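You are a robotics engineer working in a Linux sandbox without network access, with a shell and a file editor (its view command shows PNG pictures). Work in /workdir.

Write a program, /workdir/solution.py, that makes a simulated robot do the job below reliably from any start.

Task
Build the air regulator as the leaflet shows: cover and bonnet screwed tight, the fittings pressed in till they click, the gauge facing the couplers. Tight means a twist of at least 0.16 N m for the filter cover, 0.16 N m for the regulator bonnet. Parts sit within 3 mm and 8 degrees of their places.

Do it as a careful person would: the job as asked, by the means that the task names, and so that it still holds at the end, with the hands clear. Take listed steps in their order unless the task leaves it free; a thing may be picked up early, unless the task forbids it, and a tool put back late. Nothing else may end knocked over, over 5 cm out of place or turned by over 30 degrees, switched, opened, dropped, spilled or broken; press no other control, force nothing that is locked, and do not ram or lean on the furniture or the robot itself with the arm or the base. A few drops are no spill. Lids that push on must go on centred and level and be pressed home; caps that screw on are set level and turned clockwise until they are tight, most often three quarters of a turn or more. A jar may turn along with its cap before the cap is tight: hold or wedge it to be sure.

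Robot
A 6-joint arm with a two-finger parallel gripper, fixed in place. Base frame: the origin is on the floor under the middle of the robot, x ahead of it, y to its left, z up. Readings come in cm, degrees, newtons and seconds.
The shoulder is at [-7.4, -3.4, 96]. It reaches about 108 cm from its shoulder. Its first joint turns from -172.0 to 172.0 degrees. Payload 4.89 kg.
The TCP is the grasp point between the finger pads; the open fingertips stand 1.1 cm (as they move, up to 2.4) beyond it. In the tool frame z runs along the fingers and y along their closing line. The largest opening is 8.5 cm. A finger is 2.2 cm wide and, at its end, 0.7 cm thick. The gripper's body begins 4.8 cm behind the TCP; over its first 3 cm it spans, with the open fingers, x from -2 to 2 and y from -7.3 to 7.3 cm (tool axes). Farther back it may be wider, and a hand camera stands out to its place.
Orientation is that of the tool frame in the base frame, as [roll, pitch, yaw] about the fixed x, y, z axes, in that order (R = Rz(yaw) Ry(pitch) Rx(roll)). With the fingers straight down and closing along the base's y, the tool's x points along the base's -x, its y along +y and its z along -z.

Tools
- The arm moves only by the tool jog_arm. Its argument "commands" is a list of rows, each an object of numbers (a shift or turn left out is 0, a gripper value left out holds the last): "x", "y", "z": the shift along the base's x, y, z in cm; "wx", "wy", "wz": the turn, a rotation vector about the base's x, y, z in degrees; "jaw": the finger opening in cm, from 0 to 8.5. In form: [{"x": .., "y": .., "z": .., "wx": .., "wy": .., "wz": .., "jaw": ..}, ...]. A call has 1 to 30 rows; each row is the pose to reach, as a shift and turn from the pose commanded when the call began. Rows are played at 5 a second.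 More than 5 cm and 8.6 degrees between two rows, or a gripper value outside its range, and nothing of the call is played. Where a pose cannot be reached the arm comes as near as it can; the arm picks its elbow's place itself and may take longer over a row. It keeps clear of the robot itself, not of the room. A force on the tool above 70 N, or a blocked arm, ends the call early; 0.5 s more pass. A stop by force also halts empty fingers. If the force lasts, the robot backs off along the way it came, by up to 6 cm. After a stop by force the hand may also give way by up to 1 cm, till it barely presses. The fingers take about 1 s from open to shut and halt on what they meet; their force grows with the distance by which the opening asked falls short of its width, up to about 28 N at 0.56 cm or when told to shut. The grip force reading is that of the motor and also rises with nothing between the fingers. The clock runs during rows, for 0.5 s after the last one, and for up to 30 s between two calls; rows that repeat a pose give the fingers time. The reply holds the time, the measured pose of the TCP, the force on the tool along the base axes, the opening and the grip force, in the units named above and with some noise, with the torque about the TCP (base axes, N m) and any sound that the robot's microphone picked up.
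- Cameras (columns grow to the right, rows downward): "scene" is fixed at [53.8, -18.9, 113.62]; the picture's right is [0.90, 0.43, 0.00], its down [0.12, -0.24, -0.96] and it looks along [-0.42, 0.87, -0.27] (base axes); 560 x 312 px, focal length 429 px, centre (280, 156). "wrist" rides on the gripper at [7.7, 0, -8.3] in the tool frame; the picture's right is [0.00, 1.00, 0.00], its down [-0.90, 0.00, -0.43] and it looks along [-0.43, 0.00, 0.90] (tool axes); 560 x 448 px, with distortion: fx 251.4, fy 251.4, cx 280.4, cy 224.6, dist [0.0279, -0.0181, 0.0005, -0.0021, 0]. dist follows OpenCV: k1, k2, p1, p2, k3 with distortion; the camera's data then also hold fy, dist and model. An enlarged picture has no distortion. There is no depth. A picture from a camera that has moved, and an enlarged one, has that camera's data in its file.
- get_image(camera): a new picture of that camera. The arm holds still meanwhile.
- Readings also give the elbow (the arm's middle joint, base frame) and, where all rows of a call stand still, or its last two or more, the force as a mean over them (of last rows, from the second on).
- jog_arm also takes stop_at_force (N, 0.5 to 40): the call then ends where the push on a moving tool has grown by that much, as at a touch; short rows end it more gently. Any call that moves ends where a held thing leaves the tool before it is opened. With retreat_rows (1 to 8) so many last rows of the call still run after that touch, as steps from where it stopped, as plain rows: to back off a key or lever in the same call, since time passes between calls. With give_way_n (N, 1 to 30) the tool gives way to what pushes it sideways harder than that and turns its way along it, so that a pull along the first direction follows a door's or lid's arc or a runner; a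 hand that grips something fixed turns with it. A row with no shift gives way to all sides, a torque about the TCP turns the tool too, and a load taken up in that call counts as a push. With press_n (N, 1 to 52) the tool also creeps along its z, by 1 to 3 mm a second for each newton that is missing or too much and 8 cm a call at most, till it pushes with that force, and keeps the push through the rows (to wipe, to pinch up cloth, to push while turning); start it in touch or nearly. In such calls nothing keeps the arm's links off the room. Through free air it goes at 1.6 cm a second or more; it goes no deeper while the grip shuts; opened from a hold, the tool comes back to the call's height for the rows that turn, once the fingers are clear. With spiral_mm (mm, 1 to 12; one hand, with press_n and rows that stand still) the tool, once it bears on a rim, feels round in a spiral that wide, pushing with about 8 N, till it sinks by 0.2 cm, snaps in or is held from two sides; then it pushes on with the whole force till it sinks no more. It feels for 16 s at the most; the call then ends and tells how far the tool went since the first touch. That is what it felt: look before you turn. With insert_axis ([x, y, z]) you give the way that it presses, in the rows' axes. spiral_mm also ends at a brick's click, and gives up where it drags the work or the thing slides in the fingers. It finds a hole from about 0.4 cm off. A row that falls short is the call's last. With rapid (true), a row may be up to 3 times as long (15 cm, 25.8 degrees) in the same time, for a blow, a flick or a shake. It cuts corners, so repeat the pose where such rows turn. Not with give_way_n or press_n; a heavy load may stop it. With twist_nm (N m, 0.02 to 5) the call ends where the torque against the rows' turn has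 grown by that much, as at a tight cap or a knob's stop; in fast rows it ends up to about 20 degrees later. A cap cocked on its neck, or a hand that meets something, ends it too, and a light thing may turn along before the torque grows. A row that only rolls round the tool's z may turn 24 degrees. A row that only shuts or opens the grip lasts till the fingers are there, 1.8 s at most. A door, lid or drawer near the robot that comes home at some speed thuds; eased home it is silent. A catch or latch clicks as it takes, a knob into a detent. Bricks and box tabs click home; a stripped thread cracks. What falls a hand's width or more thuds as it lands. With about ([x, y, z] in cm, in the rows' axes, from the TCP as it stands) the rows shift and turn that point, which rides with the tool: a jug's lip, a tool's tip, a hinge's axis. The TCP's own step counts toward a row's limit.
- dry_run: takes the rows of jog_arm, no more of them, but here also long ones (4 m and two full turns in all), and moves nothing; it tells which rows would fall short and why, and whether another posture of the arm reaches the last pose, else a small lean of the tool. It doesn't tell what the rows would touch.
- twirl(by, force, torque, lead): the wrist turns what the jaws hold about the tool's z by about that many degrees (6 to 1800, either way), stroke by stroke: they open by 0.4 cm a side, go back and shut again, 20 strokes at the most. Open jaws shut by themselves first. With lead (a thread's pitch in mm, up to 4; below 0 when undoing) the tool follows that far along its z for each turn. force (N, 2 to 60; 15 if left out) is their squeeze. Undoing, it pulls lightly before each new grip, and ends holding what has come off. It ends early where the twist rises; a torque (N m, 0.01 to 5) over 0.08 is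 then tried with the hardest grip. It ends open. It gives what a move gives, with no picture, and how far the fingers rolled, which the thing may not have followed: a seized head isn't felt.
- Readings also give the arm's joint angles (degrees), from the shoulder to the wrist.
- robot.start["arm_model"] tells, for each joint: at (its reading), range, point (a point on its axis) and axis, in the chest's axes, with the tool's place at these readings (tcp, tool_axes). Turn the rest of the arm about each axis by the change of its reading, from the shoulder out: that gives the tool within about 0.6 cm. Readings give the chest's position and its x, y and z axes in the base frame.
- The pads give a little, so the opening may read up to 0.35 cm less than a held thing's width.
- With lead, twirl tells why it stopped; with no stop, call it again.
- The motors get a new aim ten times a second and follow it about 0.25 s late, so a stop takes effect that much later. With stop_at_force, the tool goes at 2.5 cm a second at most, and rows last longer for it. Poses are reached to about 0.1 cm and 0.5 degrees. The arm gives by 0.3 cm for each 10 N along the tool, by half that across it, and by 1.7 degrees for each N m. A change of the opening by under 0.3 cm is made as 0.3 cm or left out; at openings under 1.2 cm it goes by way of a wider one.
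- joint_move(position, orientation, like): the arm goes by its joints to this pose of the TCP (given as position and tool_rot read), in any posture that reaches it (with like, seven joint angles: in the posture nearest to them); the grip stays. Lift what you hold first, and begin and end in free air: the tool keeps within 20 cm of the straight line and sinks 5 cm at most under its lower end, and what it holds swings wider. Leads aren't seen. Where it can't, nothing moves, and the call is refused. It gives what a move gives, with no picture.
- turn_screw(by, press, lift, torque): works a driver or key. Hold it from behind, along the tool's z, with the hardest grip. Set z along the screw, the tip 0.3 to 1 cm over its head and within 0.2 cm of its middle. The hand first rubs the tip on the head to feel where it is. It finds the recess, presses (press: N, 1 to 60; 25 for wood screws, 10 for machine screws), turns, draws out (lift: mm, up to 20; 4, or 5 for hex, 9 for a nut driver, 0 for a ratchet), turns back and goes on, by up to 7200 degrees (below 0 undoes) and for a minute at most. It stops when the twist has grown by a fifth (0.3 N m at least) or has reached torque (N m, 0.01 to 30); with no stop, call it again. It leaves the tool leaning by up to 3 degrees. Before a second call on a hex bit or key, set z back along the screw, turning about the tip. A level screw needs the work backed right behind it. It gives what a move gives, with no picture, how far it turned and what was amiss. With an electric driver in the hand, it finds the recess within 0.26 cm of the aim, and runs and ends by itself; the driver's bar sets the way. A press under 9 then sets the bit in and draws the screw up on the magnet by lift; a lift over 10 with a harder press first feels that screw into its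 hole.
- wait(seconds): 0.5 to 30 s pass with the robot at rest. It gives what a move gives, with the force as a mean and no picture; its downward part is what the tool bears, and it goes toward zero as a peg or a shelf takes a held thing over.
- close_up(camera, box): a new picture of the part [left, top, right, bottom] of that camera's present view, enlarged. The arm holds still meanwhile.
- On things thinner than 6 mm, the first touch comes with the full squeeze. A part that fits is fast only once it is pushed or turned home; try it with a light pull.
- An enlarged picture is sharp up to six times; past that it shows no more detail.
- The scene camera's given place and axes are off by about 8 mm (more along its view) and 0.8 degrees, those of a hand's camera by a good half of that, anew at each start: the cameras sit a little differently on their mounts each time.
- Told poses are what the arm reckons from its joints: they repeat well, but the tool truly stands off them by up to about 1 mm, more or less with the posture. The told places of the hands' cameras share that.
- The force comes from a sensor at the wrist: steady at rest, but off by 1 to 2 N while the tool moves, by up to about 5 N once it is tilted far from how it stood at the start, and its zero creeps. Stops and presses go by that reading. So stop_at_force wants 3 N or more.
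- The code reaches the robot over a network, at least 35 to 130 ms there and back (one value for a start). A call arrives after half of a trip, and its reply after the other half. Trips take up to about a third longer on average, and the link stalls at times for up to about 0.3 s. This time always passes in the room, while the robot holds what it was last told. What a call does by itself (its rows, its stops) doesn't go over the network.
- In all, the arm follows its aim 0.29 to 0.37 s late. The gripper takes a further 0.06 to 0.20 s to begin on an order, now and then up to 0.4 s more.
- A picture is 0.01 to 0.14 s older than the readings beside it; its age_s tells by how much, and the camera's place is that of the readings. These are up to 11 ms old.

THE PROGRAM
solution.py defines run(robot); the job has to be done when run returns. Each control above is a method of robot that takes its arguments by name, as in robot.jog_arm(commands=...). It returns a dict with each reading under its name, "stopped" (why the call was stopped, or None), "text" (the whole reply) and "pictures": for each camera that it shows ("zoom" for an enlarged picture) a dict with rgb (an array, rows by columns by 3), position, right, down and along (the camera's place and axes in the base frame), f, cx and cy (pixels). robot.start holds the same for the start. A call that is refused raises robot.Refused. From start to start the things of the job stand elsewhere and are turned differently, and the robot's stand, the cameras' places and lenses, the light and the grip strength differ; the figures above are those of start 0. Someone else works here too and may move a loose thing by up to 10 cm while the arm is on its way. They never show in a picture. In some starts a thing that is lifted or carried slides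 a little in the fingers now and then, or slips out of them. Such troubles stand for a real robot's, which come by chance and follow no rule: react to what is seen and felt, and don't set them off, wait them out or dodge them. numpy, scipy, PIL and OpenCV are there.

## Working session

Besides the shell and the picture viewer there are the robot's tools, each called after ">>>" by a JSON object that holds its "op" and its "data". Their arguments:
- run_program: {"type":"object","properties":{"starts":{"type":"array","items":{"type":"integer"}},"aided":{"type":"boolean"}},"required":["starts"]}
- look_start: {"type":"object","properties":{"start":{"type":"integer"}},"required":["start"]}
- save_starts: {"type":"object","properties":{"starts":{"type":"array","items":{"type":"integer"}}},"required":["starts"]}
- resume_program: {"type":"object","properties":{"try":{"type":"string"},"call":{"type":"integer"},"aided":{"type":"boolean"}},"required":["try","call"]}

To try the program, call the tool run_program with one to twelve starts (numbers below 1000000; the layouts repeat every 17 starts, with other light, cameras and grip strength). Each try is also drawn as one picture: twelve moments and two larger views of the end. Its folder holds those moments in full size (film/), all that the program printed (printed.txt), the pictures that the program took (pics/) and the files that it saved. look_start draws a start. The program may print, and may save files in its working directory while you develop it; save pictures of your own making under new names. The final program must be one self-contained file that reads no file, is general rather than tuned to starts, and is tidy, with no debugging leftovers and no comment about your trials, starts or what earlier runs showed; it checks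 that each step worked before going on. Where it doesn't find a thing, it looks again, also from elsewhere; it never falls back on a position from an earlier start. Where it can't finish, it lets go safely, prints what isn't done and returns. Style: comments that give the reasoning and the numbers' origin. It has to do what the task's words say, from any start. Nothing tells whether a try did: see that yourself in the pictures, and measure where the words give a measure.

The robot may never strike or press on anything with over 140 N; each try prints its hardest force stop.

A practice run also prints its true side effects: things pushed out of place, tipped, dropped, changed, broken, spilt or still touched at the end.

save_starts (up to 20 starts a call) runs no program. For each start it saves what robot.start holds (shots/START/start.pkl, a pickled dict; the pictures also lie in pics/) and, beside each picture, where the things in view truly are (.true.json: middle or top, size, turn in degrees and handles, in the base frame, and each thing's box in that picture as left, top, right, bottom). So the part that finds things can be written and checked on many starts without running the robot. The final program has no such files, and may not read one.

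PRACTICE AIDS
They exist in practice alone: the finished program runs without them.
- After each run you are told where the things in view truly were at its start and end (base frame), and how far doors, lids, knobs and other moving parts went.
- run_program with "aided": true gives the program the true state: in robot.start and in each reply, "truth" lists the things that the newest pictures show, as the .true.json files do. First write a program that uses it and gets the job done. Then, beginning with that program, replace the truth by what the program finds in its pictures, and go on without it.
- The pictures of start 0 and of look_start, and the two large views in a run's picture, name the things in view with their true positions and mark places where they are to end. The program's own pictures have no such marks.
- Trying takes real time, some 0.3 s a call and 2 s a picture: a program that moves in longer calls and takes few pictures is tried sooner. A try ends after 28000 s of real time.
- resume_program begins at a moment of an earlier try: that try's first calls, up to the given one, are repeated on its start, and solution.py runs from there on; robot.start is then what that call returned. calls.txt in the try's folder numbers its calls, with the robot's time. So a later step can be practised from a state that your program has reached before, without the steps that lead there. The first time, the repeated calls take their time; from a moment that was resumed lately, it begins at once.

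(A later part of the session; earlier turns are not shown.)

```bash
cd /workdir/dev; cat p00_head.py p10_arm.py p20_shapes.py
```

```text
import functools
import itertools
import math

import cv2
import numpy as np
from scipy.optimize import least_squares
from scipy.spatial.transform import Rotation


# ----------------------------------------------------------------------------
# Poses. A pose is a 4 x 4 matrix; lengths are in cm and angles in degrees.
# ----------------------------------------------------------------------------

UP = np.array([0.0, 0.0, 1.0])


class Trouble(Exception):
    """A step did not work out; the caller looks again and tries anew."""


def unit(v):
    v = np.asarray(v, float)
    return v / np.maximum(np.linalg.norm(v, axis=-1, keepdims=True), 1e-12)


def dot(a, b):
    return np.sum(a * b, -1)


def heading(degrees):
    a = math.radians(degrees)
    return np.array([math.cos(a), math.sin(a), 0.0])


def azimuth(v):
    return math.degrees(math.atan2(v[1], v[0]))


def angle_between(a, b):
    return math.degrees(math.acos(np.clip(unit(a) @ unit(b), -1.0, 1.0)))


def turn(vector):
    """The rotation matrix of a rotation vector."""
    return cv2.Rodrigues(np.radians(np.asarray(vector, float)))[0]


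def turn_vector(rotation):
    return Rotation.from_matrix(rotation).as_rotvec(degrees=True)


def pose(position=(0, 0, 0), rotation=np.eye(3)):
    result = np.eye(4)
    result[:3, :3] = rotation
    result[:3, 3] = position
    return result


def frame(z, x):
    """The rotation whose z is `z` and whose x comes as near to `x` as it can."""
    z = unit(z)
    y = unit(np.cross(z, x))
    return np.column_stack([np.cross(y, z), y, z])


def inverse(t):
    return pose(-t[:3, :3].T @ t[:3, 3], t[:3, :3].T)


def carry(t, points):
    return np.asarray(points, float) @ t[:3, :3].T + t[:3, 3]


def shifted(t, by):
    return pose(t[:3, 3] + by, t[:3, :3])


def turned(t, vector, about):
    rotation = turn(vector)
    return pose(rotation @ (t[:3, 3] - about) + about, rotation @ t[:3, :3])


def spins(t, step):
    """The pose turned about its own z, all the way round."""
    return np.array([t @ pose(rotation=turn(UP * angle)) for angle in range(0, 360, step)])


def gap_between(a, b):
    """The distance and the angle between two poses."""
    cosine = (np.trace(a[:3, :3].T @ b[:3, :3]) - 1) / 2
    return (float(np.linalg.norm(a[:3, 3] - b[:3, 3])),
            math.degrees(math.acos(np.clip(cosine, -1.0, 1.0))))


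def line(a, b, step=4.5, swing=8.0):
    """The poses after `a` on the straight way to `b`."""
    distance, angle = gap_between(a, b)
    count = max(1, math.ceil(max(distance / step, angle / swing)))
    shift, vector = b[:3, 3] - a[:3, 3], turn_vector(b[:3, :3] @ a[:3, :3].T)
    return [pose(a[:3, 3] + shift * k, turn(vector * k) @ a[:3, :3])
            for k in np.arange(1, count + 1) / count]


# ----------------------------------------------------------------------------
# The arm
# ----------------------------------------------------------------------------

class Kinematics:
    """The six joints in closed form, elbow up, with the lengths that the robot tells."""

    def __init__(self, start):
        model = start["arm_model"]
        used = [0, 1, 3, 4, 5, 6]  # the third entry is a joint that this arm lacks
        chest = np.array(start["chest position"], float)
        points = np.array(model["point"], float)[used] + chest
        axes = np.array(model["axis"], float)[used]
        self.limits = np.array(model["range"], float)[used]
        self.base = points[0]
        across = axes[1]
        self.upper = np.linalg.norm(np.cross(points[2] - points[1], across))
        self.fore = np.linalg.norm(np.cross(points[3] - points[2], across))
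        self.offset = (points[4] - points[0]) @ across
        self.knuckle = (points[4] - points[5]) @ axes[4]
        self.hand = (np.array(model["tcp"]) + chest - points[4]) @ axes[5]

    def solve(self, tools):
        """The joint angles for each tool pose, and how many degrees they have to spare."""
        tools = np.asarray(tools)
        x, y, z, position = tools[:, :3].transpose(2, 0, 1)
        wrist = position - self.hand * z - self.base
        span = np.maximum(np.hypot(wrist[:, 0], wrist[:, 1]), self.offset)
        q1 = np.arctan2(wrist[:, 1], wrist[:, 0]) - np.arcsin(self.offset / span)
        out = np.column_stack([np.cos(q1), np.sin(q1), 0 * q1])
        pitch = np.arctan2(dot(z, out), -z[:, 2])
        knuckle = np.cos(pitch)[:, None] * out + np.sin(pitch)[:, None] * UP
        first = wrist - self.knuckle * knuckle
        r, h = dot(first, out), first[:, 2]
        cosine = (r * r + h * h - self.upper ** 2 - self.fore ** 2) / (2 * self.upper * self.fore)
        q3 = np.arccos(np.clip(cosine, -1, 1))
        q2 = np.arctan2(r, h) - np.arctan2(self.fore * np.sin(q3), self.upper + self.fore * np.cos(q3))
        q5 = np.arccos(np.clip(dot(z, np.cross(UP, out)), -1, 1))
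        q6 = np.arctan2(dot(y, knuckle), -dot(x, knuckle))
        q = np.degrees(np.column_stack([q1, q2, q3, pitch + q2 + q3, q5, q6]))
        spare = np.minimum(q - self.limits[:, 0], self.limits[:, 1] - q).min(1)
        # Near a straight elbow or a folded wrist, small steps of the tool take large ones of the joints.
        return q, np.minimum(spare, (np.min([q[:, 2], q[:, 4], 180 - q[:, 4]], 0) - 12) / 2)

    def links(self, q):
        """For rows of joint angles: the elbow, the forearm's end, and the axes of the three wrist joints."""
        q1, q2, q3, q4, q5, _ = np.radians(q).T[..., None]
        out = np.hstack([np.cos(q1), np.sin(q1), 0 * q1])
        across = np.cross(UP, out)
        elbow = self.base + self.upper * (np.sin(q2) * out + np.cos(q2) * UP)
        end = elbow + self.fore * (np.sin(q2 + q3) * out + np.cos(q2 + q3) * UP)
        knuckle = np.cos(q4 - q2 - q3) * out + np.sin(q4 - q2 - q3) * UP
        return elbow, end, across, knuckle, np.sin(q5) * np.cross(across, knuckle) + np.cos(q5) * across

    def rotations(self, q):
        """The tool's rotation for rows of joint angles."""
        *_, knuckle, z = self.links(q)
        q6 = np.radians(q[:, 5:])
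        x = -np.cos(q6) * knuckle - np.sin(q6) * np.cross(z, knuckle)
        return np.stack([x, np.cross(z, x), z], -1)

    def housings(self, q):
        """The centres of balls of radius 5.5 cm that cover the forearm's end and the wrist's housings."""
        elbow, end, across, knuckle, _ = self.links(q)
        corner = end + self.offset * across
        return np.stack([end - 3 * across, (end + corner) / 2, corner - 3 * knuckle, corner + 3 * knuckle,
                         end + 0.2 * (elbow - end), end + 0.4 * (elbow - end)], 1)


class Arm:
    """Plays lists of tool poses and keeps the newest readings."""

    ROWS = 30

    def __init__(self, robot):
        self.robot = robot
        self.kinematics = Kinematics(robot.start)
        self.note(robot.start)
        self.aim = self.tool
        self.jaw = self.gap

    def note(self, reply):
        self.reply = reply
        rotation = Rotation.from_euler("xyz", reply["tool_rot"], degrees=True).as_matrix()
        self.tool = pose(reply["position"], rotation)
        self.force = np.array(reply["wrist_force"], float)
        self.gap = reply["finger_gap"]
        return reply

    def play(self, poses, jaw=None, **options):
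        """Go through the poses. Returns why the robot stopped early, or None."""
        if jaw is not None:
            self.jaw = float(np.clip(jaw, 0.0, 8.5))
        for first in range(0, len(poses), self.ROWS):
            chunk, rows = poses[first:first + self.ROWS], []
            for t in chunk:
                values = [*(t[:3, 3] - self.aim[:3, 3]), *turn_vector(t[:3, :3] @ self.aim[:3, :3].T)]
                row = dict(zip(("x", "y", "z", "wx", "wy", "wz"), (round(float(v), 4) for v in values)))
                rows.append(row if jaw is None else dict(row, jaw=self.jaw))
            reply = self.note(self.robot.jog_arm(commands=rows, **options))
            distance, angle = gap_between(self.tool, chunk[-1])
            if reply["stopped"] or distance > 1.5 or angle > 5:
                self.aim = self.tool
                return reply["stopped"] or "fell short"
            self.aim = chunk[-1]
        return None


# ----------------------------------------------------------------------------
# Shapes. The sizes were measured on enlarged pictures of the parts. Each part
# has its z along its axis, with z = 0 at the end that goes onto the block.
# ----------------------------------------------------------------------------

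MATERIALS = ("wood", "brass", "black", "steel", "white", "green", "sky", "red", "yellow", "blue", "stand")


class Lathe:
    """A turned piece: its outline as (radius, height, material up to the next point)."""

    CELL = 0.02

    def __init__(self, outline, place=np.eye(4), square=False):
        self.place, self.back, self.square = place, inverse(place), square
        self.outline = np.array([point[:2] for point in outline], float)
        self.materials = [MATERIALS.index(point[2]) for point in outline[:-1]]
        # A map of the section, shaved by 0.04 cm so that the surface does not hide itself.
        cells = np.round(self.outline / self.CELL).astype(np.int32) + (0, 5)
        width, height = cells.max(0) + 6
        both = np.zeros((height, 2 * width), np.uint8)
        for side in (1, -1):
            cv2.fillPoly(both, [(cells * (side, 1) + (width, 0)).astype(np.int32)], 1)
        self.section = cv2.erode(both, np.ones((7, 7), np.uint8))[:, width:].astype(bool)

    def contains(self, points):
        local = carry(self.back, points)
        x, y = np.abs(local[..., 0]), np.abs(local[..., 1])
        radius = np.maximum(x, y) if self.square else np.hypot(x, y)
        rows = np.clip(local[..., 2] / self.CELL + 5.5, 0, self.section.shape[0] - 1)
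        columns = np.minimum(radius / self.CELL + 0.5, self.section.shape[1] - 1)
        return self.section[rows.astype(int), columns.astype(int)]

    def hull(self):
        """Cylinders (place, half sizes) that cover the piece: its thick span, and its thin ends."""
        radii, heights = self.outline.T * np.array([[1.42 if self.square else 1], [1]])
        thick = heights[radii > 0.75 * radii.max()]
        spans = [(thick.min(), thick.max(), radii.max())]
        for end in (heights < thick.min(), heights > thick.max()):
            if end.any():
                spans.append((min(heights[end].min(), thick.max()), max(heights[end].max(), thick.min()),
                              radii[end].max()))
        return [(self.place @ pose(UP * (low + high) / 2), (radius, (high - low) / 2)) for low, high, radius in spans]

    def ring(self, radius, height, spacing):
        """Points round the piece, with the outward direction at each."""
        count = 4 * max(2, round(radius * math.pi / 2 / spacing))
        angles = (np.arange(count) + 0.5) * 2 * math.pi / count
        out = np.column_stack([np.cos(angles), np.sin(angles), np.zeros(count)])
        if not self.square:
            return out * radius + height * UP, out
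        out = out / np.abs(out).max(1, keepdims=True)
        return out * radius + height * UP, np.trunc(out * 1.0001)

    def skin(self, spacing):
        """Points over the surface, with their normals and materials."""
        points, normals, materials = [], [], []
        for a, b, material in zip(self.outline, self.outline[1:], self.materials):
            length = np.linalg.norm(b - a)
            count = int(length / spacing + 0.6)
            for k in (np.arange(count) + 0.5) / max(count, 1):
                ring, out = self.ring(*(a + (b - a) * k), spacing)
                points.append(ring)
                normals.append((out * (b - a)[1] - UP * (b - a)[0]) / length)
                materials += [material] * len(ring)
        return (carry(self.place, np.vstack(points)), np.vstack(normals) @ self.place[:3, :3].T,
                np.array(materials))

    def edges(self, eye, spacing):
        """Points and directions of the rims, and of the flanks as seen from `eye`."""
        eye = carry(self.back, eye)
        points, directions = [], []
        for radius, height in self.outline:
            if radius > 0:
                ring, out = self.ring(radius, height, 1.5 * spacing)
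                points.append(ring)
                directions.append(np.cross(UP, out))
        for (r0, h0), (r1, h1) in zip(self.outline, self.outline[1:]):
            count = int((h1 - h0) / spacing * 1.5 + 0.5)
            if count < 1:
                continue
            if self.square:
                sides = [np.array([x, y, 0.0]) for x in (1, -1) for y in (1, -1)]
            else:
                cosine = (r0 + (r1 - r0) / (h1 - h0) * (eye[2] - h0)) / max(math.hypot(*eye[:2]), 1e-6)
                half = math.degrees(math.acos(cosine)) if abs(cosine) < 1 else None
                sides = [] if half is None else [heading(azimuth(eye) + s * half) for s in (1, -1)]
            for side in sides:
                a, b = side * r0 + h0 * UP, side * r1 + h1 * UP
                points.append(a + (b - a) * (np.arange(count)[:, None] + 0.5) / count)
                directions.append(np.tile(unit(b - a), (count, 1)))
        return carry(self.place, np.vstack(points)), np.vstack(directions) @ self.place[:3, :3].T


class Part:
    """One of the parts to be fitted.

    `port` is where it goes and `seat` the height of its lower end over the block's top once
    it is home. `rests` are the ways in which it can rest on a table at z = 0, the usual one first.
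    """

    layer = None

    def __init__(self, name, kind, length, pieces, port, seat, holds, rests):
        self.name, self.kind, self.length, self.pieces = name, kind, length, pieces
        self.port, self.seat = port, seat
        # By its ends, a cap is taken low down, so that the pad spans its mouth.
        low = 1.0 if kind == "cap" else 0.0
        self.holds = holds + [Hold((low, -0.45, length / 2), (low, 0.45, length / 2), length, UP, spare=True)]
        if kind == "fitting":
            self.holds.append(Hold(UP * 0.2, UP * 1.3, 1.0, spare=True))
        self.middle = UP * length / 2
        self.rests = [shifted(rest, -carry(rest, self.middle) * (1, 1, 0)) for rest in rests]
        skins = [piece.skin(0.28) for piece in pieces]
        self.points, self.normals, self.materials = (np.concatenate(column) for column in zip(*skins))
        self.colour = MATERIALS[np.bincount(self.materials).argmax()]
        self.radius = max(piece.outline[:, 0].max() for piece in pieces)
        self.hull = [cylinder for piece in pieces for cylinder in piece.hull()]

    @functools.lru_cache(None)
    def looks(self, direction):
        """Seen from that direction: surface points, their materials and weights, and a halo of
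        points 0.4 cm outside the outline."""
        towards = unit(direction)
        facing = self.normals @ towards
        seen = np.nonzero(facing > 0.3)[0]
        seen = seen[~self.hidden(self.points[seen], self.middle + 35 * towards)]
        seen = seen[::1 + len(seen) // 200]
        materials = self.materials[seen]
        # A small patch of another material tells more than its share of the area.
        weights = facing[seen] / np.sqrt(np.bincount(materials, facing[seen])[materials] + 10)
        axes = frame(towards, (0.6, 0.7, 0.4))[:, :2]
        mask = np.zeros((120, 120), np.uint8)
        mask[tuple(np.int32((self.points - self.middle) @ axes * 10 + 60.5).T[::-1])] = 1
        mask = cv2.dilate(mask, cv2.getStructuringElement(cv2.MORPH_ELLIPSE, (9, 9)))
        border = cv2.findContours(mask, cv2.RETR_EXTERNAL, cv2.CHAIN_APPROX_NONE)[0][0][::3, 0]
        return self.points[seen], materials, weights / weights.sum(), self.middle + (border - 60) / 10 @ axes.T

    def hidden(self, points, eye):
        steps = np.linspace(0.25, 2.6, 26)[:, None] ** 2
        rays = points[:, None] + unit(eye - points)[:, None] * steps
        return np.any([piece.contains(rays).any(1) for piece in self.pieces], 0)

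    def edges(self, eye, spacing):
        points, directions = (np.vstack(c) for c in zip(*(p.edges(eye, spacing) for p in self.pieces)))
        seen = ~self.hidden(points, eye)
        return points[seen], directions[seen]


class Coil(Part):
    """A spring is full of edges, so only the border of its colour is traced."""

    def edges(self, eye, spacing):
        points, directions = super().edges(eye, spacing)
        rays = unit(points - eye)
        sides = 0.12 * unit(np.cross(directions, rays))
        along = np.linspace(-4, 4, 81)[:, None, None] * rays
        right, left = (self.pieces[0].contains(points + k * sides + along).any(0) for k in (1, -1))
        border = right != left
        return points[border], np.where(right[:, None], directions, -directions)[border]

    def layer(self, picture):
        return cv2.GaussianBlur(picture.like(self.colour), (0, 0), 1) / 2


class Hold:
    """Where the pads may take a part: on both sides of the line from `a` to `b`, `width` apart.

    `across` is their closing line; on a round part any line square to the axis will do. A spare
    hold only serves to get the part out of a tight spot.
    """

    def __init__(self, a, b, width, across=None, spare=False):
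        self.line = np.linspace(np.array(a, float), np.array(b, float), 25)
        self.length, self.width, self.across, self.spare = math.dist(a, b), width, across, spare


def round_hold(low, high, width):
    return [Hold(UP * low, UP * high, width)]


class Lines:
    """Fixed edges: points, and the edge's direction at each.

    With a `layer`, an edge is a rise in that layer of a picture, from its right to its left.
    """

    def __init__(self, points, directions, layer=None):
        self.points, self.directions, self.layer = points, directions, layer
        self.middle = points.mean(0)

    def edges(self, eye, spacing):
        return self.points, self.directions


def marks(circles, half=None):
    """Level circles (x, y, z, radius), and a rectangle with those half sizes round them."""
    circles, out = np.array(circles, float), np.array([heading(7.5 * k) for k in range(48)])
    points = [(circles[:, None, :3] + circles[:, None, 3:] * out).reshape(-1, 3)]
    directions = [np.tile(np.cross(UP, out), (len(circles), 1))]
    for along, side in itertools.product((0, 1), (1, -1)) if half else ():
        steps = np.arange(0.6 - half[along], half[along] - 0.6, 0.3)
        points.append(np.outer(steps, np.eye(3)[along]) + side * half[1 - along] * np.eye(3)[1 - along])
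        directions.append(np.tile(np.eye(3)[along], (len(steps), 1)))
    return Lines(np.vstack(points), np.vstack(directions))


PAD_HALF, PAD_LENGTH = 1.1, 3.75


def fingertip(gap):
    """How far the fingertips stand beyond the TCP; they swing on links 5.5 cm long."""
    return math.sqrt(5.5 ** 2 - (gap / 2 - 0.68) ** 2) - 3.1


def pad_faces(gap):
    """The grey sides of the finger pads, in the tool frame, where black borders on them."""
    tip, points, directions = fingertip(gap), [], []
    for side in (1, -1):
        inner, outer = side * (gap / 2 + 0.14), side * (gap / 2 + 0.655)
        corners = np.array([(PAD_HALF, y, tip - back) for y, back in
                            ((inner, 0.2), (inner, PAD_LENGTH), (outer, PAD_LENGTH), (outer, 1.5))])
        for a, b in zip(corners, corners[1:]):
            points.append(np.linspace(a, b, 18)[2:-2])
            directions.append(np.tile(side * unit(b - a), (14, 1)))
    return Lines(np.vstack(points), np.vstack(directions), lambda picture: picture.tones[..., 0])


# The block's frame lies in the middle of its top; x runs to the right and y to the back,
# as the leaflet shows it.
BLOCK_HALF, BLOCK_HEIGHT, NECK_HEIGHT = (10.2, 5.0), 2.8, 1.0
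PORTS = {"in": (-8.2, -3.1), "red": (-4.1, -3.1), "yellow": (0.0, -3.1), "blue": (4.1, -3.1),
         "safe": (8.2, -3.1), "filter": (-6.8, 2.12), "valve": (0.2, 2.12), "gauge": (7.2, 2.12)}
RINGS = ("red", "yellow", "blue")
NECKS = {"filter": (1.55, 1.36), "valve": (1.35, 1.15)}  # the radii of their top faces
RING_CIRCLES = [(*PORTS[port], 0, radius) for port in RINGS for radius in (1.4, 0.73)]
RING_MARKS = marks(RING_CIRCLES)
BLOCK_MARKS = marks(RING_CIRCLES + [(*PORTS[port], 0, 0.62) for port in ("in", "safe", "gauge")]
                    + [(*PORTS[port], NECK_HEIGHT, radius) for port in NECKS for radius in NECKS[port]],
                    BLOCK_HALF)

# A wooden stand's frame lies in the middle of its top, with x along its three holes.
STAND_HALF, STAND_HEIGHT = (8.0, 2.5), 2.2
STAND_MARKS = marks([(x, 0, 0, 0.6) for x in (-5.3, 0, 5.3)], STAND_HALF)
# The leaflet is an A3 card that leans back on a prop.
LEAFLET_HALF, LEAFLET_LEAN, LEAFLET_DEPTH = (21.0, 14.85), 27.0, 19.3

# All fittings end in the same brass stem with an O-ring.
STEM_LENGTH = 1.4
STEM = [(0, 0, "brass"), (0.35, 0, "brass"), (0.5, 0.18, "brass"), (0.5, 0.5, "black"),
        (0.5, 0.7, "brass"), (0.5, STEM_LENGTH, "brass")]
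STANDING = np.eye(4)


def lying(height, slope=0.0, x=-UP):
    """On its side, with the axis at that height where z = 0."""
    return pose(UP * height, frame((1, 0, math.tan(math.radians(slope))), x))


def upside_down(length):
    return pose(UP * length, frame(-UP, (1, 0, 0)))


def coupler(colour):
    outline = STEM + [(0.95, 1.4, "brass"), (0.95, 2.6, colour), (1.1, 2.62, colour), (1.1, 4.78, colour),
                      (0.92, 4.88, "brass"), (0.9, 5.2, "brass"), (0.55, 5.2, "brass"), (0.55, 4.4, "brass"),
                      (0, 4.4)]
    part = Part(colour + " coupler", "fitting", 5.2, [Lathe(outline)], colour, -STEM_LENGTH,
                round_hold(2.6, 4.8, 2.2), [lying(1.1), upside_down(5.2)])
    part.colour = colour
    return part


FILTER = Part("filter element", "insert", 4.0, [Lathe(
    [(0.75, 0, "white"), (1.1, 0, "white"), (1.2, 0.12, "white"), (1.2, 3.88, "white"), (1.1, 4, "white"),
     (0.75, 4, "white"), (0.75, 0)])],
    "filter", 0.0, round_hold(0.1, 3.9, 2.4), [STANDING, lying(1.2)])
COVER = Part("filter cover", "cap", 5.3, [Lathe(
    [(1.78, 0, "sky"), (2.1, 0, "sky"), (2.1, 4.4, "sky"), (2.05, 4.85, "sky"), (1.6, 5.3, "sky"), (0, 5.3, "sky"),
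     (0, 4.9, "sky"), (1.78, 4.9, "sky"), (1.78, 0)])],
    "filter", 0.0, round_hold(0, 4.5, 4.2), [lying(2.1), STANDING, upside_down(5.3)])
PLUNGER = Part("valve plunger", "insert", 5.0, [Lathe(
    [(0, 0, "brass"), (0.88, 0, "brass"), (1, 0.15, "brass"), (1, 0.55, "black"), (1, 0.8, "brass"),
     (1, 2.5, "brass"), (0.9, 2.6, "brass"), (0.6, 2.6, "brass"), (0.6, 4.75, "brass"), (0.42, 5, "brass"), (0, 5)])],
    "valve", -1.6, round_hold(0.2, 2.5, 2.0) + round_hold(2.6, 4.75, 1.2), [STANDING, lying(1.0)])
# The spring is drawn as the tube that its coils fill; their ends rise and fall by a pitch of 0.4 cm.
SPRING = Coil("coil spring", "insert", 3.0, [Lathe(
    [(0.7, 0.25, "green"), (0.98, 0.25, "green"), (0.98, 2.75, "green"), (0.7, 2.75, "green"), (0.7, 0.25)])],
    "valve", 1.2, round_hold(0, 3, 2.0), [STANDING, lying(1.0)])
BONNET = Part("regulator bonnet", "cap", 6.4, [Lathe(
    [(1.55, 0, "black"), (1.78, 0, "black"), (1.87, 0.12, "black"), (1.87, 4.5, "black"), (1.83, 5, "black"),
     (1.4, 5.25, "black"), (1.4, 6.25, "black"), (1.2, 6.4, "black"), (0, 6.4, "black"), (0, 4.9, "black"),
     (1.55, 4.9, "black"), (1.55, 0)])],
    "valve", 0.0, round_hold(0, 4.7, 3.8), [lying(1.9), STANDING, upside_down(6.4)])
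# The gauge's dial looks along its x.
GAUGE = Part("pressure gauge", "fitting", 6.9, [
    Lathe(STEM + [(0, STEM_LENGTH)]),
    Lathe([(0, 1.4, "brass"), (0.7, 1.4, "brass"), (0.7, 2.75, "brass"), (0, 2.75)], square=True),
    Lathe([(0, 0, "black"), (1.97, 0, "black"), (2.1, 0.13, "black"), (2.1, 2.2, "black"), (1.85, 2.2, "white"),
           (0, 2.2)], pose((-1.1, 0, 4.8), frame((1, 0, 0), UP)))],
    "gauge", -STEM_LENGTH,
    [Hold((-1.1, 0, 4.8), (1.1, 0, 4.8), 4.2, (0, 1, 0)), Hold(UP * 3.4, UP * 6.8, 2.2, (1, 0, 0))],
    [lying(1.1), lying(1.1, x=UP)])
SAFETY = Part("safety valve", "fitting", 5.8, [Lathe(
    STEM + [(0.95, 1.4, "brass"), (0.95, 2.4, "brass"), (0.8, 2.45, "brass"), (0.8, 2.9, "black"),
            (0.8, 3.2, "brass"), (0.8, 4.8, "brass"), (0.6, 5, "brass"), (0.2, 5, "steel"), (0.2, 5.4, "steel"),
            (0.5, 5.42, "steel"), (0.5, 5.7, "steel"), (0.4, 5.8, "steel"), (0, 5.8)])],
    "safe", -STEM_LENGTH, round_hold(2.6, 4.8, 1.6), [lying(1.1, -3.6)])
NIPPLE = Part("hose nipple", "fitting", 5.0, [Lathe(
    STEM[:-1] + [(0.5, 1.4, "steel"), (0.95, 1.4, "steel"), (0.95, 2.8, "steel"), (0.5, 2.92, "steel"),
                 (0.65, 3, "steel"), (0.5, 3.65, "steel"), (0.65, 3.72, "steel"), (0.5, 4.35, "steel"),
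                 (0.62, 4.42, "steel"), (0.48, 5, "steel"), (0.3, 5, "steel"), (0.3, 4.4, "steel"), (0, 4.4)])],
    "in", -STEM_LENGTH, round_hold(1.4, 2.85, 1.9), [lying(0.95)])

# The leaflet's order, steps 2 to 9.
PARTS = [FILTER, COVER, PLUNGER, SPRING, BONNET, GAUGE, SAFETY, NIPPLE,
         coupler("blue"), coupler("yellow"), coupler("red")]
```

```bash
cd /workdir/dev; cat p30_vision.py p40_scene.py
```

```text
# ----------------------------------------------------------------------------
# Seeing
# ----------------------------------------------------------------------------

# Each material's tones less those of the table's wood (brightness, red over green, green over
# blue, as logarithms), and their spreads, measured on pictures of the parts.
COLOURS = {
    "wood": ((-0.05, 0.0, 0.0), (0.45, 0.04, 0.04)),
    "brass": ((-0.3, 0.13, 0.62), (0.5, 0.11, 0.19)),
    "black": ((-1.15, -0.13, -0.22), (0.45, 0.05, 0.06)),
    "steel": ((-0.1, -0.14, -0.2), (0.45, 0.05, 0.06)),
    "white": ((0.4, -0.14, -0.17), (0.35, 0.06, 0.07)),
    "green": ((-0.5, -0.68, 0.25), (0.5, 0.2, 0.15)),
    "sky": ((-0.3, -0.68, -0.62), (0.45, 0.11, 0.08)),
    "red": ((-0.4, 1.0, -0.1), (0.45, 0.22, 0.15)),
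    "yellow": ((0.1, -0.03, 0.92), (0.3, 0.1, 0.22)),
    "blue": ((-0.25, -0.55, -0.87), (0.4, 0.12, 0.12)),
    "stand": ((-0.05, 0.16, 0.25), (0.3, 0.05, 0.055)),
}


def camera_pose(shot):
    axes = np.column_stack([shot["right"], shot["down"], shot["along"]])
    return pose(shot["position"], Rotation.from_matrix(axes).as_matrix())


class Picture:
    """An enlarged (and so undistorted) picture with its camera's corrected place."""

    def __init__(self, shot, correction=np.eye(4)):
        self.told = camera_pose(shot)
        self.f, self.centre = shot["f"], np.array([shot["cx"], shot["cy"]]) - 0.5
        self.size = np.array(shot["rgb"].shape[1::-1])
        self.correct(correction)
        # Brightness and two colour ratios, as logarithms: light and exposure only shift these.
        red, green, blue = cv2.split(np.log(cv2.GaussianBlur(shot["rgb"].astype(np.float32), (0, 0), 0.8) + 10))
        self.tones = np.dstack([(red + green + blue) / 3, red - green, green - blue])

    def correct(self, correction):
        self.camera = self.told @ correction
        self.eye = self.camera[:3, 3]

    def sort_colours(self, wood=None):
        """Rate each pixel's likeness to each material, from 0 to 1. Where the wood's two colour
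        ratios are not given, they are the picture's commonest."""
        tones = self.tones.reshape(-1, 3)[::7]
        if wood is None:
            counts, *bins = np.histogram2d(tones[:, 1], tones[:, 2], 80, [(-0.2, 0.6)] * 2)
            peak = np.unravel_index(cv2.GaussianBlur(counts, (0, 0), 1.5).argmax(), counts.shape)
            wood = np.array([bins[0][peak[0]], bins[1][peak[1]]])
        woody = np.linalg.norm(tones[:, 1:] - wood, axis=1) < 0.06
        reference = np.median(tones[woody], 0) if woody.mean() > 0.05 else np.r_[np.median(tones[:, 0]), wood]
        relative = self.tones - reference.astype(np.float32)
        misfits = np.array([((relative - np.float32(mean)) ** 2) @ np.float32(spread) ** -2
                            for mean, spread in (COLOURS[name] for name in MATERIALS)])
        self.likeness = np.exp((misfits.min(0) - misfits) / 4)
        self.wood = reference[1:]

    def like(self, name):
        return self.likeness[MATERIALS.index(name)]

    def scale_at(self, point):
        """Pixels per cm."""
        return self.f / max((point - self.eye) @ self.camera[:3, 2], 1.0)

    def project(self, points):
        local = (points - self.eye) @ self.camera[:3, :3]
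        return self.centre + self.f * local[..., :2] / np.maximum(local[..., 2:], 0.5)

    def at_height(self, pixels, z):
        flat = (np.asarray(pixels, float) - self.centre) / self.f
        rays = np.concatenate([flat, np.ones_like(flat[..., :1])], -1) @ self.camera[:3, :3].T
        return self.eye + rays * (z - self.eye[2]) / np.minimum(rays[..., 2:], -0.05)

    def shows(self, pixels, margin=2):
        return np.all((pixels >= margin) & (pixels <= self.size - 1 - margin), -1)


class Edges:
    """A shape's visible edges in a picture, with the contrast found across each of them."""

    STEP = 0.5  # pixels between samples

    def __init__(self, picture, shape, place, reach, hidden=None):
        points, directions = shape.edges(carry(inverse(place), picture.eye), 0.2)
        world = carry(place, points)
        pixels = picture.project(world)
        along = picture.project(carry(place, points + 0.01 * directions)) - pixels
        keep = picture.shows(pixels)
        if hidden is not None:
            keep &= ~hidden(world, picture.eye)
        self.picture, self.pixels = picture, pixels[keep]
        self.points, self.directions = points[keep], directions[keep]
        self.normals = unit(along[keep])[:, ::-1] * (1, -1)
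        self.scale = picture.f / np.linalg.norm(carry(place, shape.middle) - picture.eye)  # pixels per cm
        self.half = math.ceil(max(reach * self.scale, 2.5) / self.STEP)
        self.contrast = self.measure(shape) if keep.any() else np.zeros((0, 2 * self.half + 1), np.float32)

    def measure(self, shape):
        offsets = np.arange(-self.half - 2, self.half + 3) * self.STEP
        spots = self.pixels[:, None] + self.normals[:, None] * offsets[:, None]
        # Average along the edge, so that grain and edges that cross it count for little.
        along = self.normals[:, None, ::-1] * (1, -1) * min(2.0, 0.07 * self.scale)
        layer = self.picture.tones if shape.layer is None else shape.layer(self.picture)
        values = np.mean([cv2.remap(layer, (spots + k * along).astype(np.float32), None,
                                    cv2.INTER_LINEAR, borderMode=cv2.BORDER_REPLICATE) for k in (-1, 0, 1)], 0)
        steps = (values[:, 4:] - values[:, :-4]).astype(np.float32)
        if shape.layer is None:
            return np.linalg.norm(steps * np.float32([1.0, 1.3, 1.3]), axis=-1)
        return np.maximum(steps, 0)

    def ridges(self):
        """1 where a clear edge lies, less for a faint one, 0 between edges."""
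        c = self.contrast
        peak = c >= cv2.dilate(c, np.ones((1, 5), np.uint8))
        return (peak * np.clip((c - 0.03) / 0.14, 0, 1)).astype(np.float32)

    def shift(self, place):
        """How far each edge point moves across its edge when the shape is put at `place`."""
        return np.sum((self.picture.project(carry(place, self.points)) - self.pixels) * self.normals, 1)

    def nearest(self):
        """The offset of the likeliest edge from each point, and its weight."""
        offsets = np.arange(-self.half, self.half + 1) * self.STEP
        odds = self.ridges() * np.exp(-(offsets / (self.half * self.STEP)) ** 2 * 1.5)
        best = odds[:, 1:-1].argmax(1) + 1
        rows = np.arange(len(best))
        left, top, right = (self.contrast[rows, best + k] for k in (-1, 0, 1))
        between = np.clip(0.5 * (right - left) / np.maximum(2 * top - left - right, 1e-6), -0.5, 0.5)
        return offsets[best] + between * self.STEP, self.ridges()[rows, best]


def move_about(place, centre, freedoms, amounts):
    """`place` after shifts and turns (rows of `freedoms`: shift, then rotation vector)."""
    twist = amounts @ freedoms
    return shifted(turned(place, twist[3:], carry(place, centre)), twist[:3])


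def fit(pictures, shape, place, freedoms, hidden=None):
    """Move a shape within `freedoms` till its edges lie on the pictures' edges.

    Each row of `freedoms` is the farthest shift or turn to try. Ever finer grids of moves are
    scored on the whole outline, which highlights and shadows cannot mimic; least squares on
    the nearest edges then finish. Returns the pose and the share of the outline that was found.
    """
    freedoms = np.array(freedoms, float)
    count = len(freedoms)
    ticks = {1: 21, 2: 15, 3: 11, 4: 9, 5: 7, 6: 5}[count]
    grid = np.stack(np.meshgrid(*[np.linspace(-1, 1, ticks)] * count), -1).reshape(-1, count)
    widest = max(np.linalg.norm(freedoms[:, :3], axis=1).max(),
                 np.radians(np.linalg.norm(freedoms[:, 3:], axis=1).max()) * 2.5)

    def slopes(edges):
        return np.column_stack([edges.shift(move_about(place, shape.middle, freedoms, 0.02 * k)) / 0.02
                                for k in np.eye(count)])

    share = 1.0
    while share * widest > 0.08:
        scores = -0.02 * np.sum(grid ** 2, 1)
        sets = [Edges(picture, shape, place, 1.6 * share * widest, hidden) for picture in pictures]
        total = sum(len(edges.points) for edges in sets)
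        if total < 12:
            return place, 0.0
        for edges in (e for e in sets if len(e.points)):
            blur = max(1.0, 1.2 * share * widest * edges.scale / (ticks - 1)) / Edges.STEP
            ridges = edges.ridges()
            soft = np.max([np.roll(ridges, k, 1) * math.exp(-0.5 * (k / blur) ** 2)
                           for k in range(-int(2 * blur), int(2 * blur) + 1)], 0)
            moves = (grid * share).astype(np.float32) @ slopes(edges).T.astype(np.float32) / Edges.STEP
            columns = np.clip(moves + edges.half + 0.5, 0, 2 * edges.half).astype(np.int32)
            scores = scores + soft[np.arange(len(soft)), columns].sum(1) / total
        place = move_about(place, shape.middle, freedoms, share * grid[scores.argmax()])
        share *= 0.42
    quality = 0.0
    for _ in range(3):
        sets = [e for e in (Edges(picture, shape, place, 0.07, hidden) for picture in pictures) if len(e.points)]
        if not sets:
            return place, 0.0
        matrix = np.vstack([slopes(edges) for edges in sets])
        offsets, weights = (np.concatenate(column) for column in zip(*(edges.nearest() for edges in sets)))
        slack = np.concatenate([np.full(len(e.points), max(0.9, 0.035 * e.scale)) for e in sets])
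        weights = weights / (1 + (offsets / slack) ** 4)
        quality = float(weights.mean())
        step = np.linalg.solve(matrix.T @ (matrix * weights[:, None]) + 4 * np.eye(count),
                               matrix.T @ (offsets * weights))
        place = move_about(place, shape.middle, freedoms, step)
    return place, quality


def trace(picture, part, place, hidden):
    """The part's clear edges exactly as this picture shows them.

    Fitted to a later picture from the same side, they tell how far the thing has moved, free of
    the small faults of the drawn shape.
    """
    drawn = Lines(*Part.edges(part, carry(inverse(place), picture.eye), 0.15))
    edges = Edges(picture, drawn, place, 0.12, hidden)
    if len(edges.points) < 30:
        return None
    offsets, weights = edges.nearest()
    local = carry(inverse(picture.camera) @ place, edges.points)
    local[:, :2] += edges.normals * (offsets * local[:, 2] / picture.f)[:, None]
    points, clear = carry(inverse(place) @ picture.camera, local), weights > 0.7
    return Lines(points[clear], edges.directions[clear]) if clear.sum() >= 30 else None


def slide(direction, distance):
    return [*(np.asarray(direction, float) * distance), 0, 0, 0]


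def swing(axis, angle):
    return [0, 0, 0, *(np.asarray(axis, float) * angle)]


def on_level(distance, angle):
    return [slide((1, 0, 0), distance), slide((0, 1, 0), distance), swing(UP, angle)]


def calibrate(views, block, pads):
    """The wrist camera's error on its mount, and the block's pose.

    `views` are pictures of the block's rings from several sides, and `pads` pictures of the
    fingers, each with the tool's pose and the opening. The error is what makes them disagree.
    """
    def unpack(x):
        return pose(x[:3], turn(x[3:6])), move_about(block, np.zeros(3), np.eye(6), np.r_[x[6:9], 0, 0, x[9]])

    def traced(picture, shape, place, freedoms):
        edges = Edges(picture, shape, fit([picture], shape, place, freedoms)[0], 0.06)
        if len(edges.points) < 50:
            return []
        offsets, weights = edges.nearest()
        edges.pixels = edges.pixels + edges.normals * offsets[:, None]
        return [(edges, weights / (1 + (offsets / 2) ** 4))] if weights.mean() > 0.6 else []

    def errors(x):
        correction, place = unpack(x)
        rows = [x[:6] / 0.5]  # the mount is told to be off by about 0.5 cm and 0.5 degrees
        # The rings share the arm's error of 0.1 cm; the pads do not.
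        for edges, weights, where, error in [(*r, place, 0.1) for r in rings] + [(*f, 0.02) for f in faces]:
            edges.picture.correct(correction)
            rows.append(edges.shift(where) / edges.scale / error * weights)
        return np.concatenate(rows)

    x, faces = np.zeros(10), []
    for reach in (1.5, 0.3):
        correction, place = unpack(x)
        for picture in views + [pad[0] for pad in pads]:
            picture.correct(correction)
        rings = [found for picture in views for found in
                 traced(picture, RING_MARKS, place, on_level(reach, 2.5 * reach) + [slide(UP, reach)])]
        if len(rings) < 3:
            raise Trouble("too few views of the block")
        if x.any():
            faces = [(*found, tool) for picture, tool, gap in pads for found in
                     traced(picture, pad_faces(gap), tool, [slide(axis, 0.4) for axis in tool[:3, :3].T])]
        x = least_squares(errors, x, loss="soft_l1").x
    if np.sqrt(np.mean(errors(x)[6:] ** 2)) > 0.8:
        raise Trouble("the views of the block do not agree")
    return unpack(x)

# ----------------------------------------------------------------------------
# Room for the hand. The hand is a set of balls (x, y, z, radius) in the tool
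# frame, and the things on the table are boxes and cylinders.
# ----------------------------------------------------------------------------

def balls(xs, ys, zs, radius):
    return [(x, y, z, radius) for x in xs for y in ys for z in zs]


@functools.lru_cache(None)
def hand_balls(gap):
    """The hand as the scene camera shows it; the balls far from the tips include 0.4 cm to spare."""
    tip, across = fingertip(gap), np.linspace(-PAD_HALF, PAD_HALF, 5)
    finger = balls(across, (0, 0.75), (tip,), 0)
    for back in np.linspace(0.6, 4.2, 7):  # the back of a finger slopes out to its knuckle
        finger += balls(across[::2], (0, 0.75), (tip - back,), 0)
        finger += balls((-0.85, 0, 0.85), (1.15 + 0.4 * back,), (tip - back,), 0)
    finger += balls((-0.7, 0.7), (0.8, 2.4), (tip - 4.9,), 0.9)
    side = np.array(finger) + (0, gap / 2, 0, 0)
    knuckle, elbow = np.array([gap / 2 + 1.9, tip - 5.6]), np.array([5.3 + 0.08 * gap, -8.2])
    links = [(x, *(knuckle + (elbow - knuckle) * k), 1.5) for x in (-0.8, 0.8) for k in (0, 0.33, 0.67, 1)]
    side = np.vstack([side, links])
    body = (balls((-1.1, 1.1), (-3, -1, 1, 3), (-5.8, -7.8), 1.3) + balls((0,), (0,), (-11, -14, -17, -20), 4.6)
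            + balls((-4.2,), (-1.2, 1.2), (-9.2, -11.2), 1.9) + balls((0,), (0,), (-24.2,), 7.5)
            + balls((8.2,), (-0.7, 0.7), (-9.7,), 2.25) + balls((5.8,), (0,), (-11.5,), 2.0))
    return np.vstack([side, side * (1, -1, 1, 1), body])


class Solid:
    """A box, or with two half sizes (radius, height) a cylinder, round the origin of `place`."""

    def __init__(self, place, half):
        self.back, self.half = inverse(place), np.array(half, float)

    def distance(self, points):
        local = np.abs(carry(self.back, points))
        if len(self.half) == 2:
            local = np.stack([np.hypot(local[..., 0], local[..., 1]), local[..., 2]], -1)
        beyond = local - self.half
        return np.linalg.norm(np.maximum(beyond, 0), axis=-1) + np.minimum(beyond.max(-1), 0)

    def hides(self, points, eye):
        """Whether the solid lies between each point and the eye."""
        a, ray = carry(self.back, eye), (points - eye) @ self.back[:3, :3].T + 1e-9
        half = self.half[[0, 0, 1]] if len(self.half) == 2 else self.half
        ends = np.sort([(-half - a) / ray, (half - a) / ray], 0)
        enter, leave = ends[0].max(1), ends[1].min(1)
        if len(self.half) == 2:
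            flat = np.sum(ray[:, :2] ** 2, 1)
            middle = -(ray[:, :2] @ a[:2]) / flat
            spread = np.sqrt(np.maximum(middle ** 2 - (a[:2] @ a[:2] - half[0] ** 2) / flat, 0))
            enter, leave = np.maximum(enter, middle - spread), np.minimum(leave, middle + spread)
        return (enter < leave) & (enter < 1) & (leave > 0)


def fingers(tool, gap):
    """The pads and the fingers behind them, a little enlarged, as things that hide others."""
    tip = fingertip(gap)
    return [Solid(tool @ pose((0, side * (gap / 2 + out), tip - back)), half) for side in (1, -1)
            for out, back, half in ((0.33, 1.85, (1.17, 0.4, 1.95)), (1.0, 2.4, (0.8, 0.5, 1.9)),
                                    (1.7, 5.2, (1.5, 1.6, 1.4)))]


def behind(solids):
    """A test for the points that these solids hide from an eye."""
    def hidden(points, eye):
        result = np.zeros(len(points), bool)
        for solid in solids:
            result |= solid.hides(points, eye)
        return result
    return hidden


def solids_of(part, place):
    return [Solid(place @ centre, half) for centre, half in part.hull]


def slab(top, half, height):
    return Solid(top @ pose(-UP * height / 2), (*half, height / 2))


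class Scene:
    """What stands where on the table."""

    def __init__(self, block):
        self.block = block
        self.table = block[2, 3] - BLOCK_HEIGHT
        self.surroundings = []  # the stands, the leaflet and the bounds of the workplace
        self.places = {}  # the pose of each part whose place is known
        self.fitted = set()  # the parts that sit in their ports

    def port(self, name, height=0.0):
        """The pose of an upright part over a port, with its x to the front."""
        return self.block @ pose((*PORTS[name], height), turn(-90 * UP))

    def over_block(self, place):
        return place[2, 3] - self.block[2, 3]

    def move_block(self, block):
        for part in self.fitted:
            self.places[part] = block @ inverse(self.block) @ self.places[part]
        self.block = block

    def on_block(self, without=None):
        return [solid for part in self.fitted if part is not without
                for solid in solids_of(part, self.places[part])]

    def fixed(self, without=None):
        """Everything but the loose parts."""
        necks = [Solid(self.port(neck), (radii[0] + 0.1, NECK_HEIGHT)) for neck, radii in NECKS.items()]
        return [slab(self.block, BLOCK_HALF, BLOCK_HEIGHT)] + necks + self.on_block(without) + self.surroundings

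    def solids(self, without=None):
        return self.fixed(without) + [solid for part, place in self.places.items()
                                      if part is not without and part not in self.fitted
                                      for solid in solids_of(part, place)]


def clearance(points, radii, solids, enough):
    """The least gap between each row of balls and the solids, up to `enough`."""
    gaps = np.full(points.shape[:2], float(enough))
    radii = np.broadcast_to(radii, gaps.shape)
    centres = points.mean(1)
    spans = (np.linalg.norm(points - centres[:, None], axis=-1) + radii).max(1)
    for solid in solids:
        near = solid.distance(centres) < spans + enough
        if near.any():
            gaps[near] = np.minimum(gaps[near], solid.distance(points[near]) - radii[near])
    return gaps.min(1)
```

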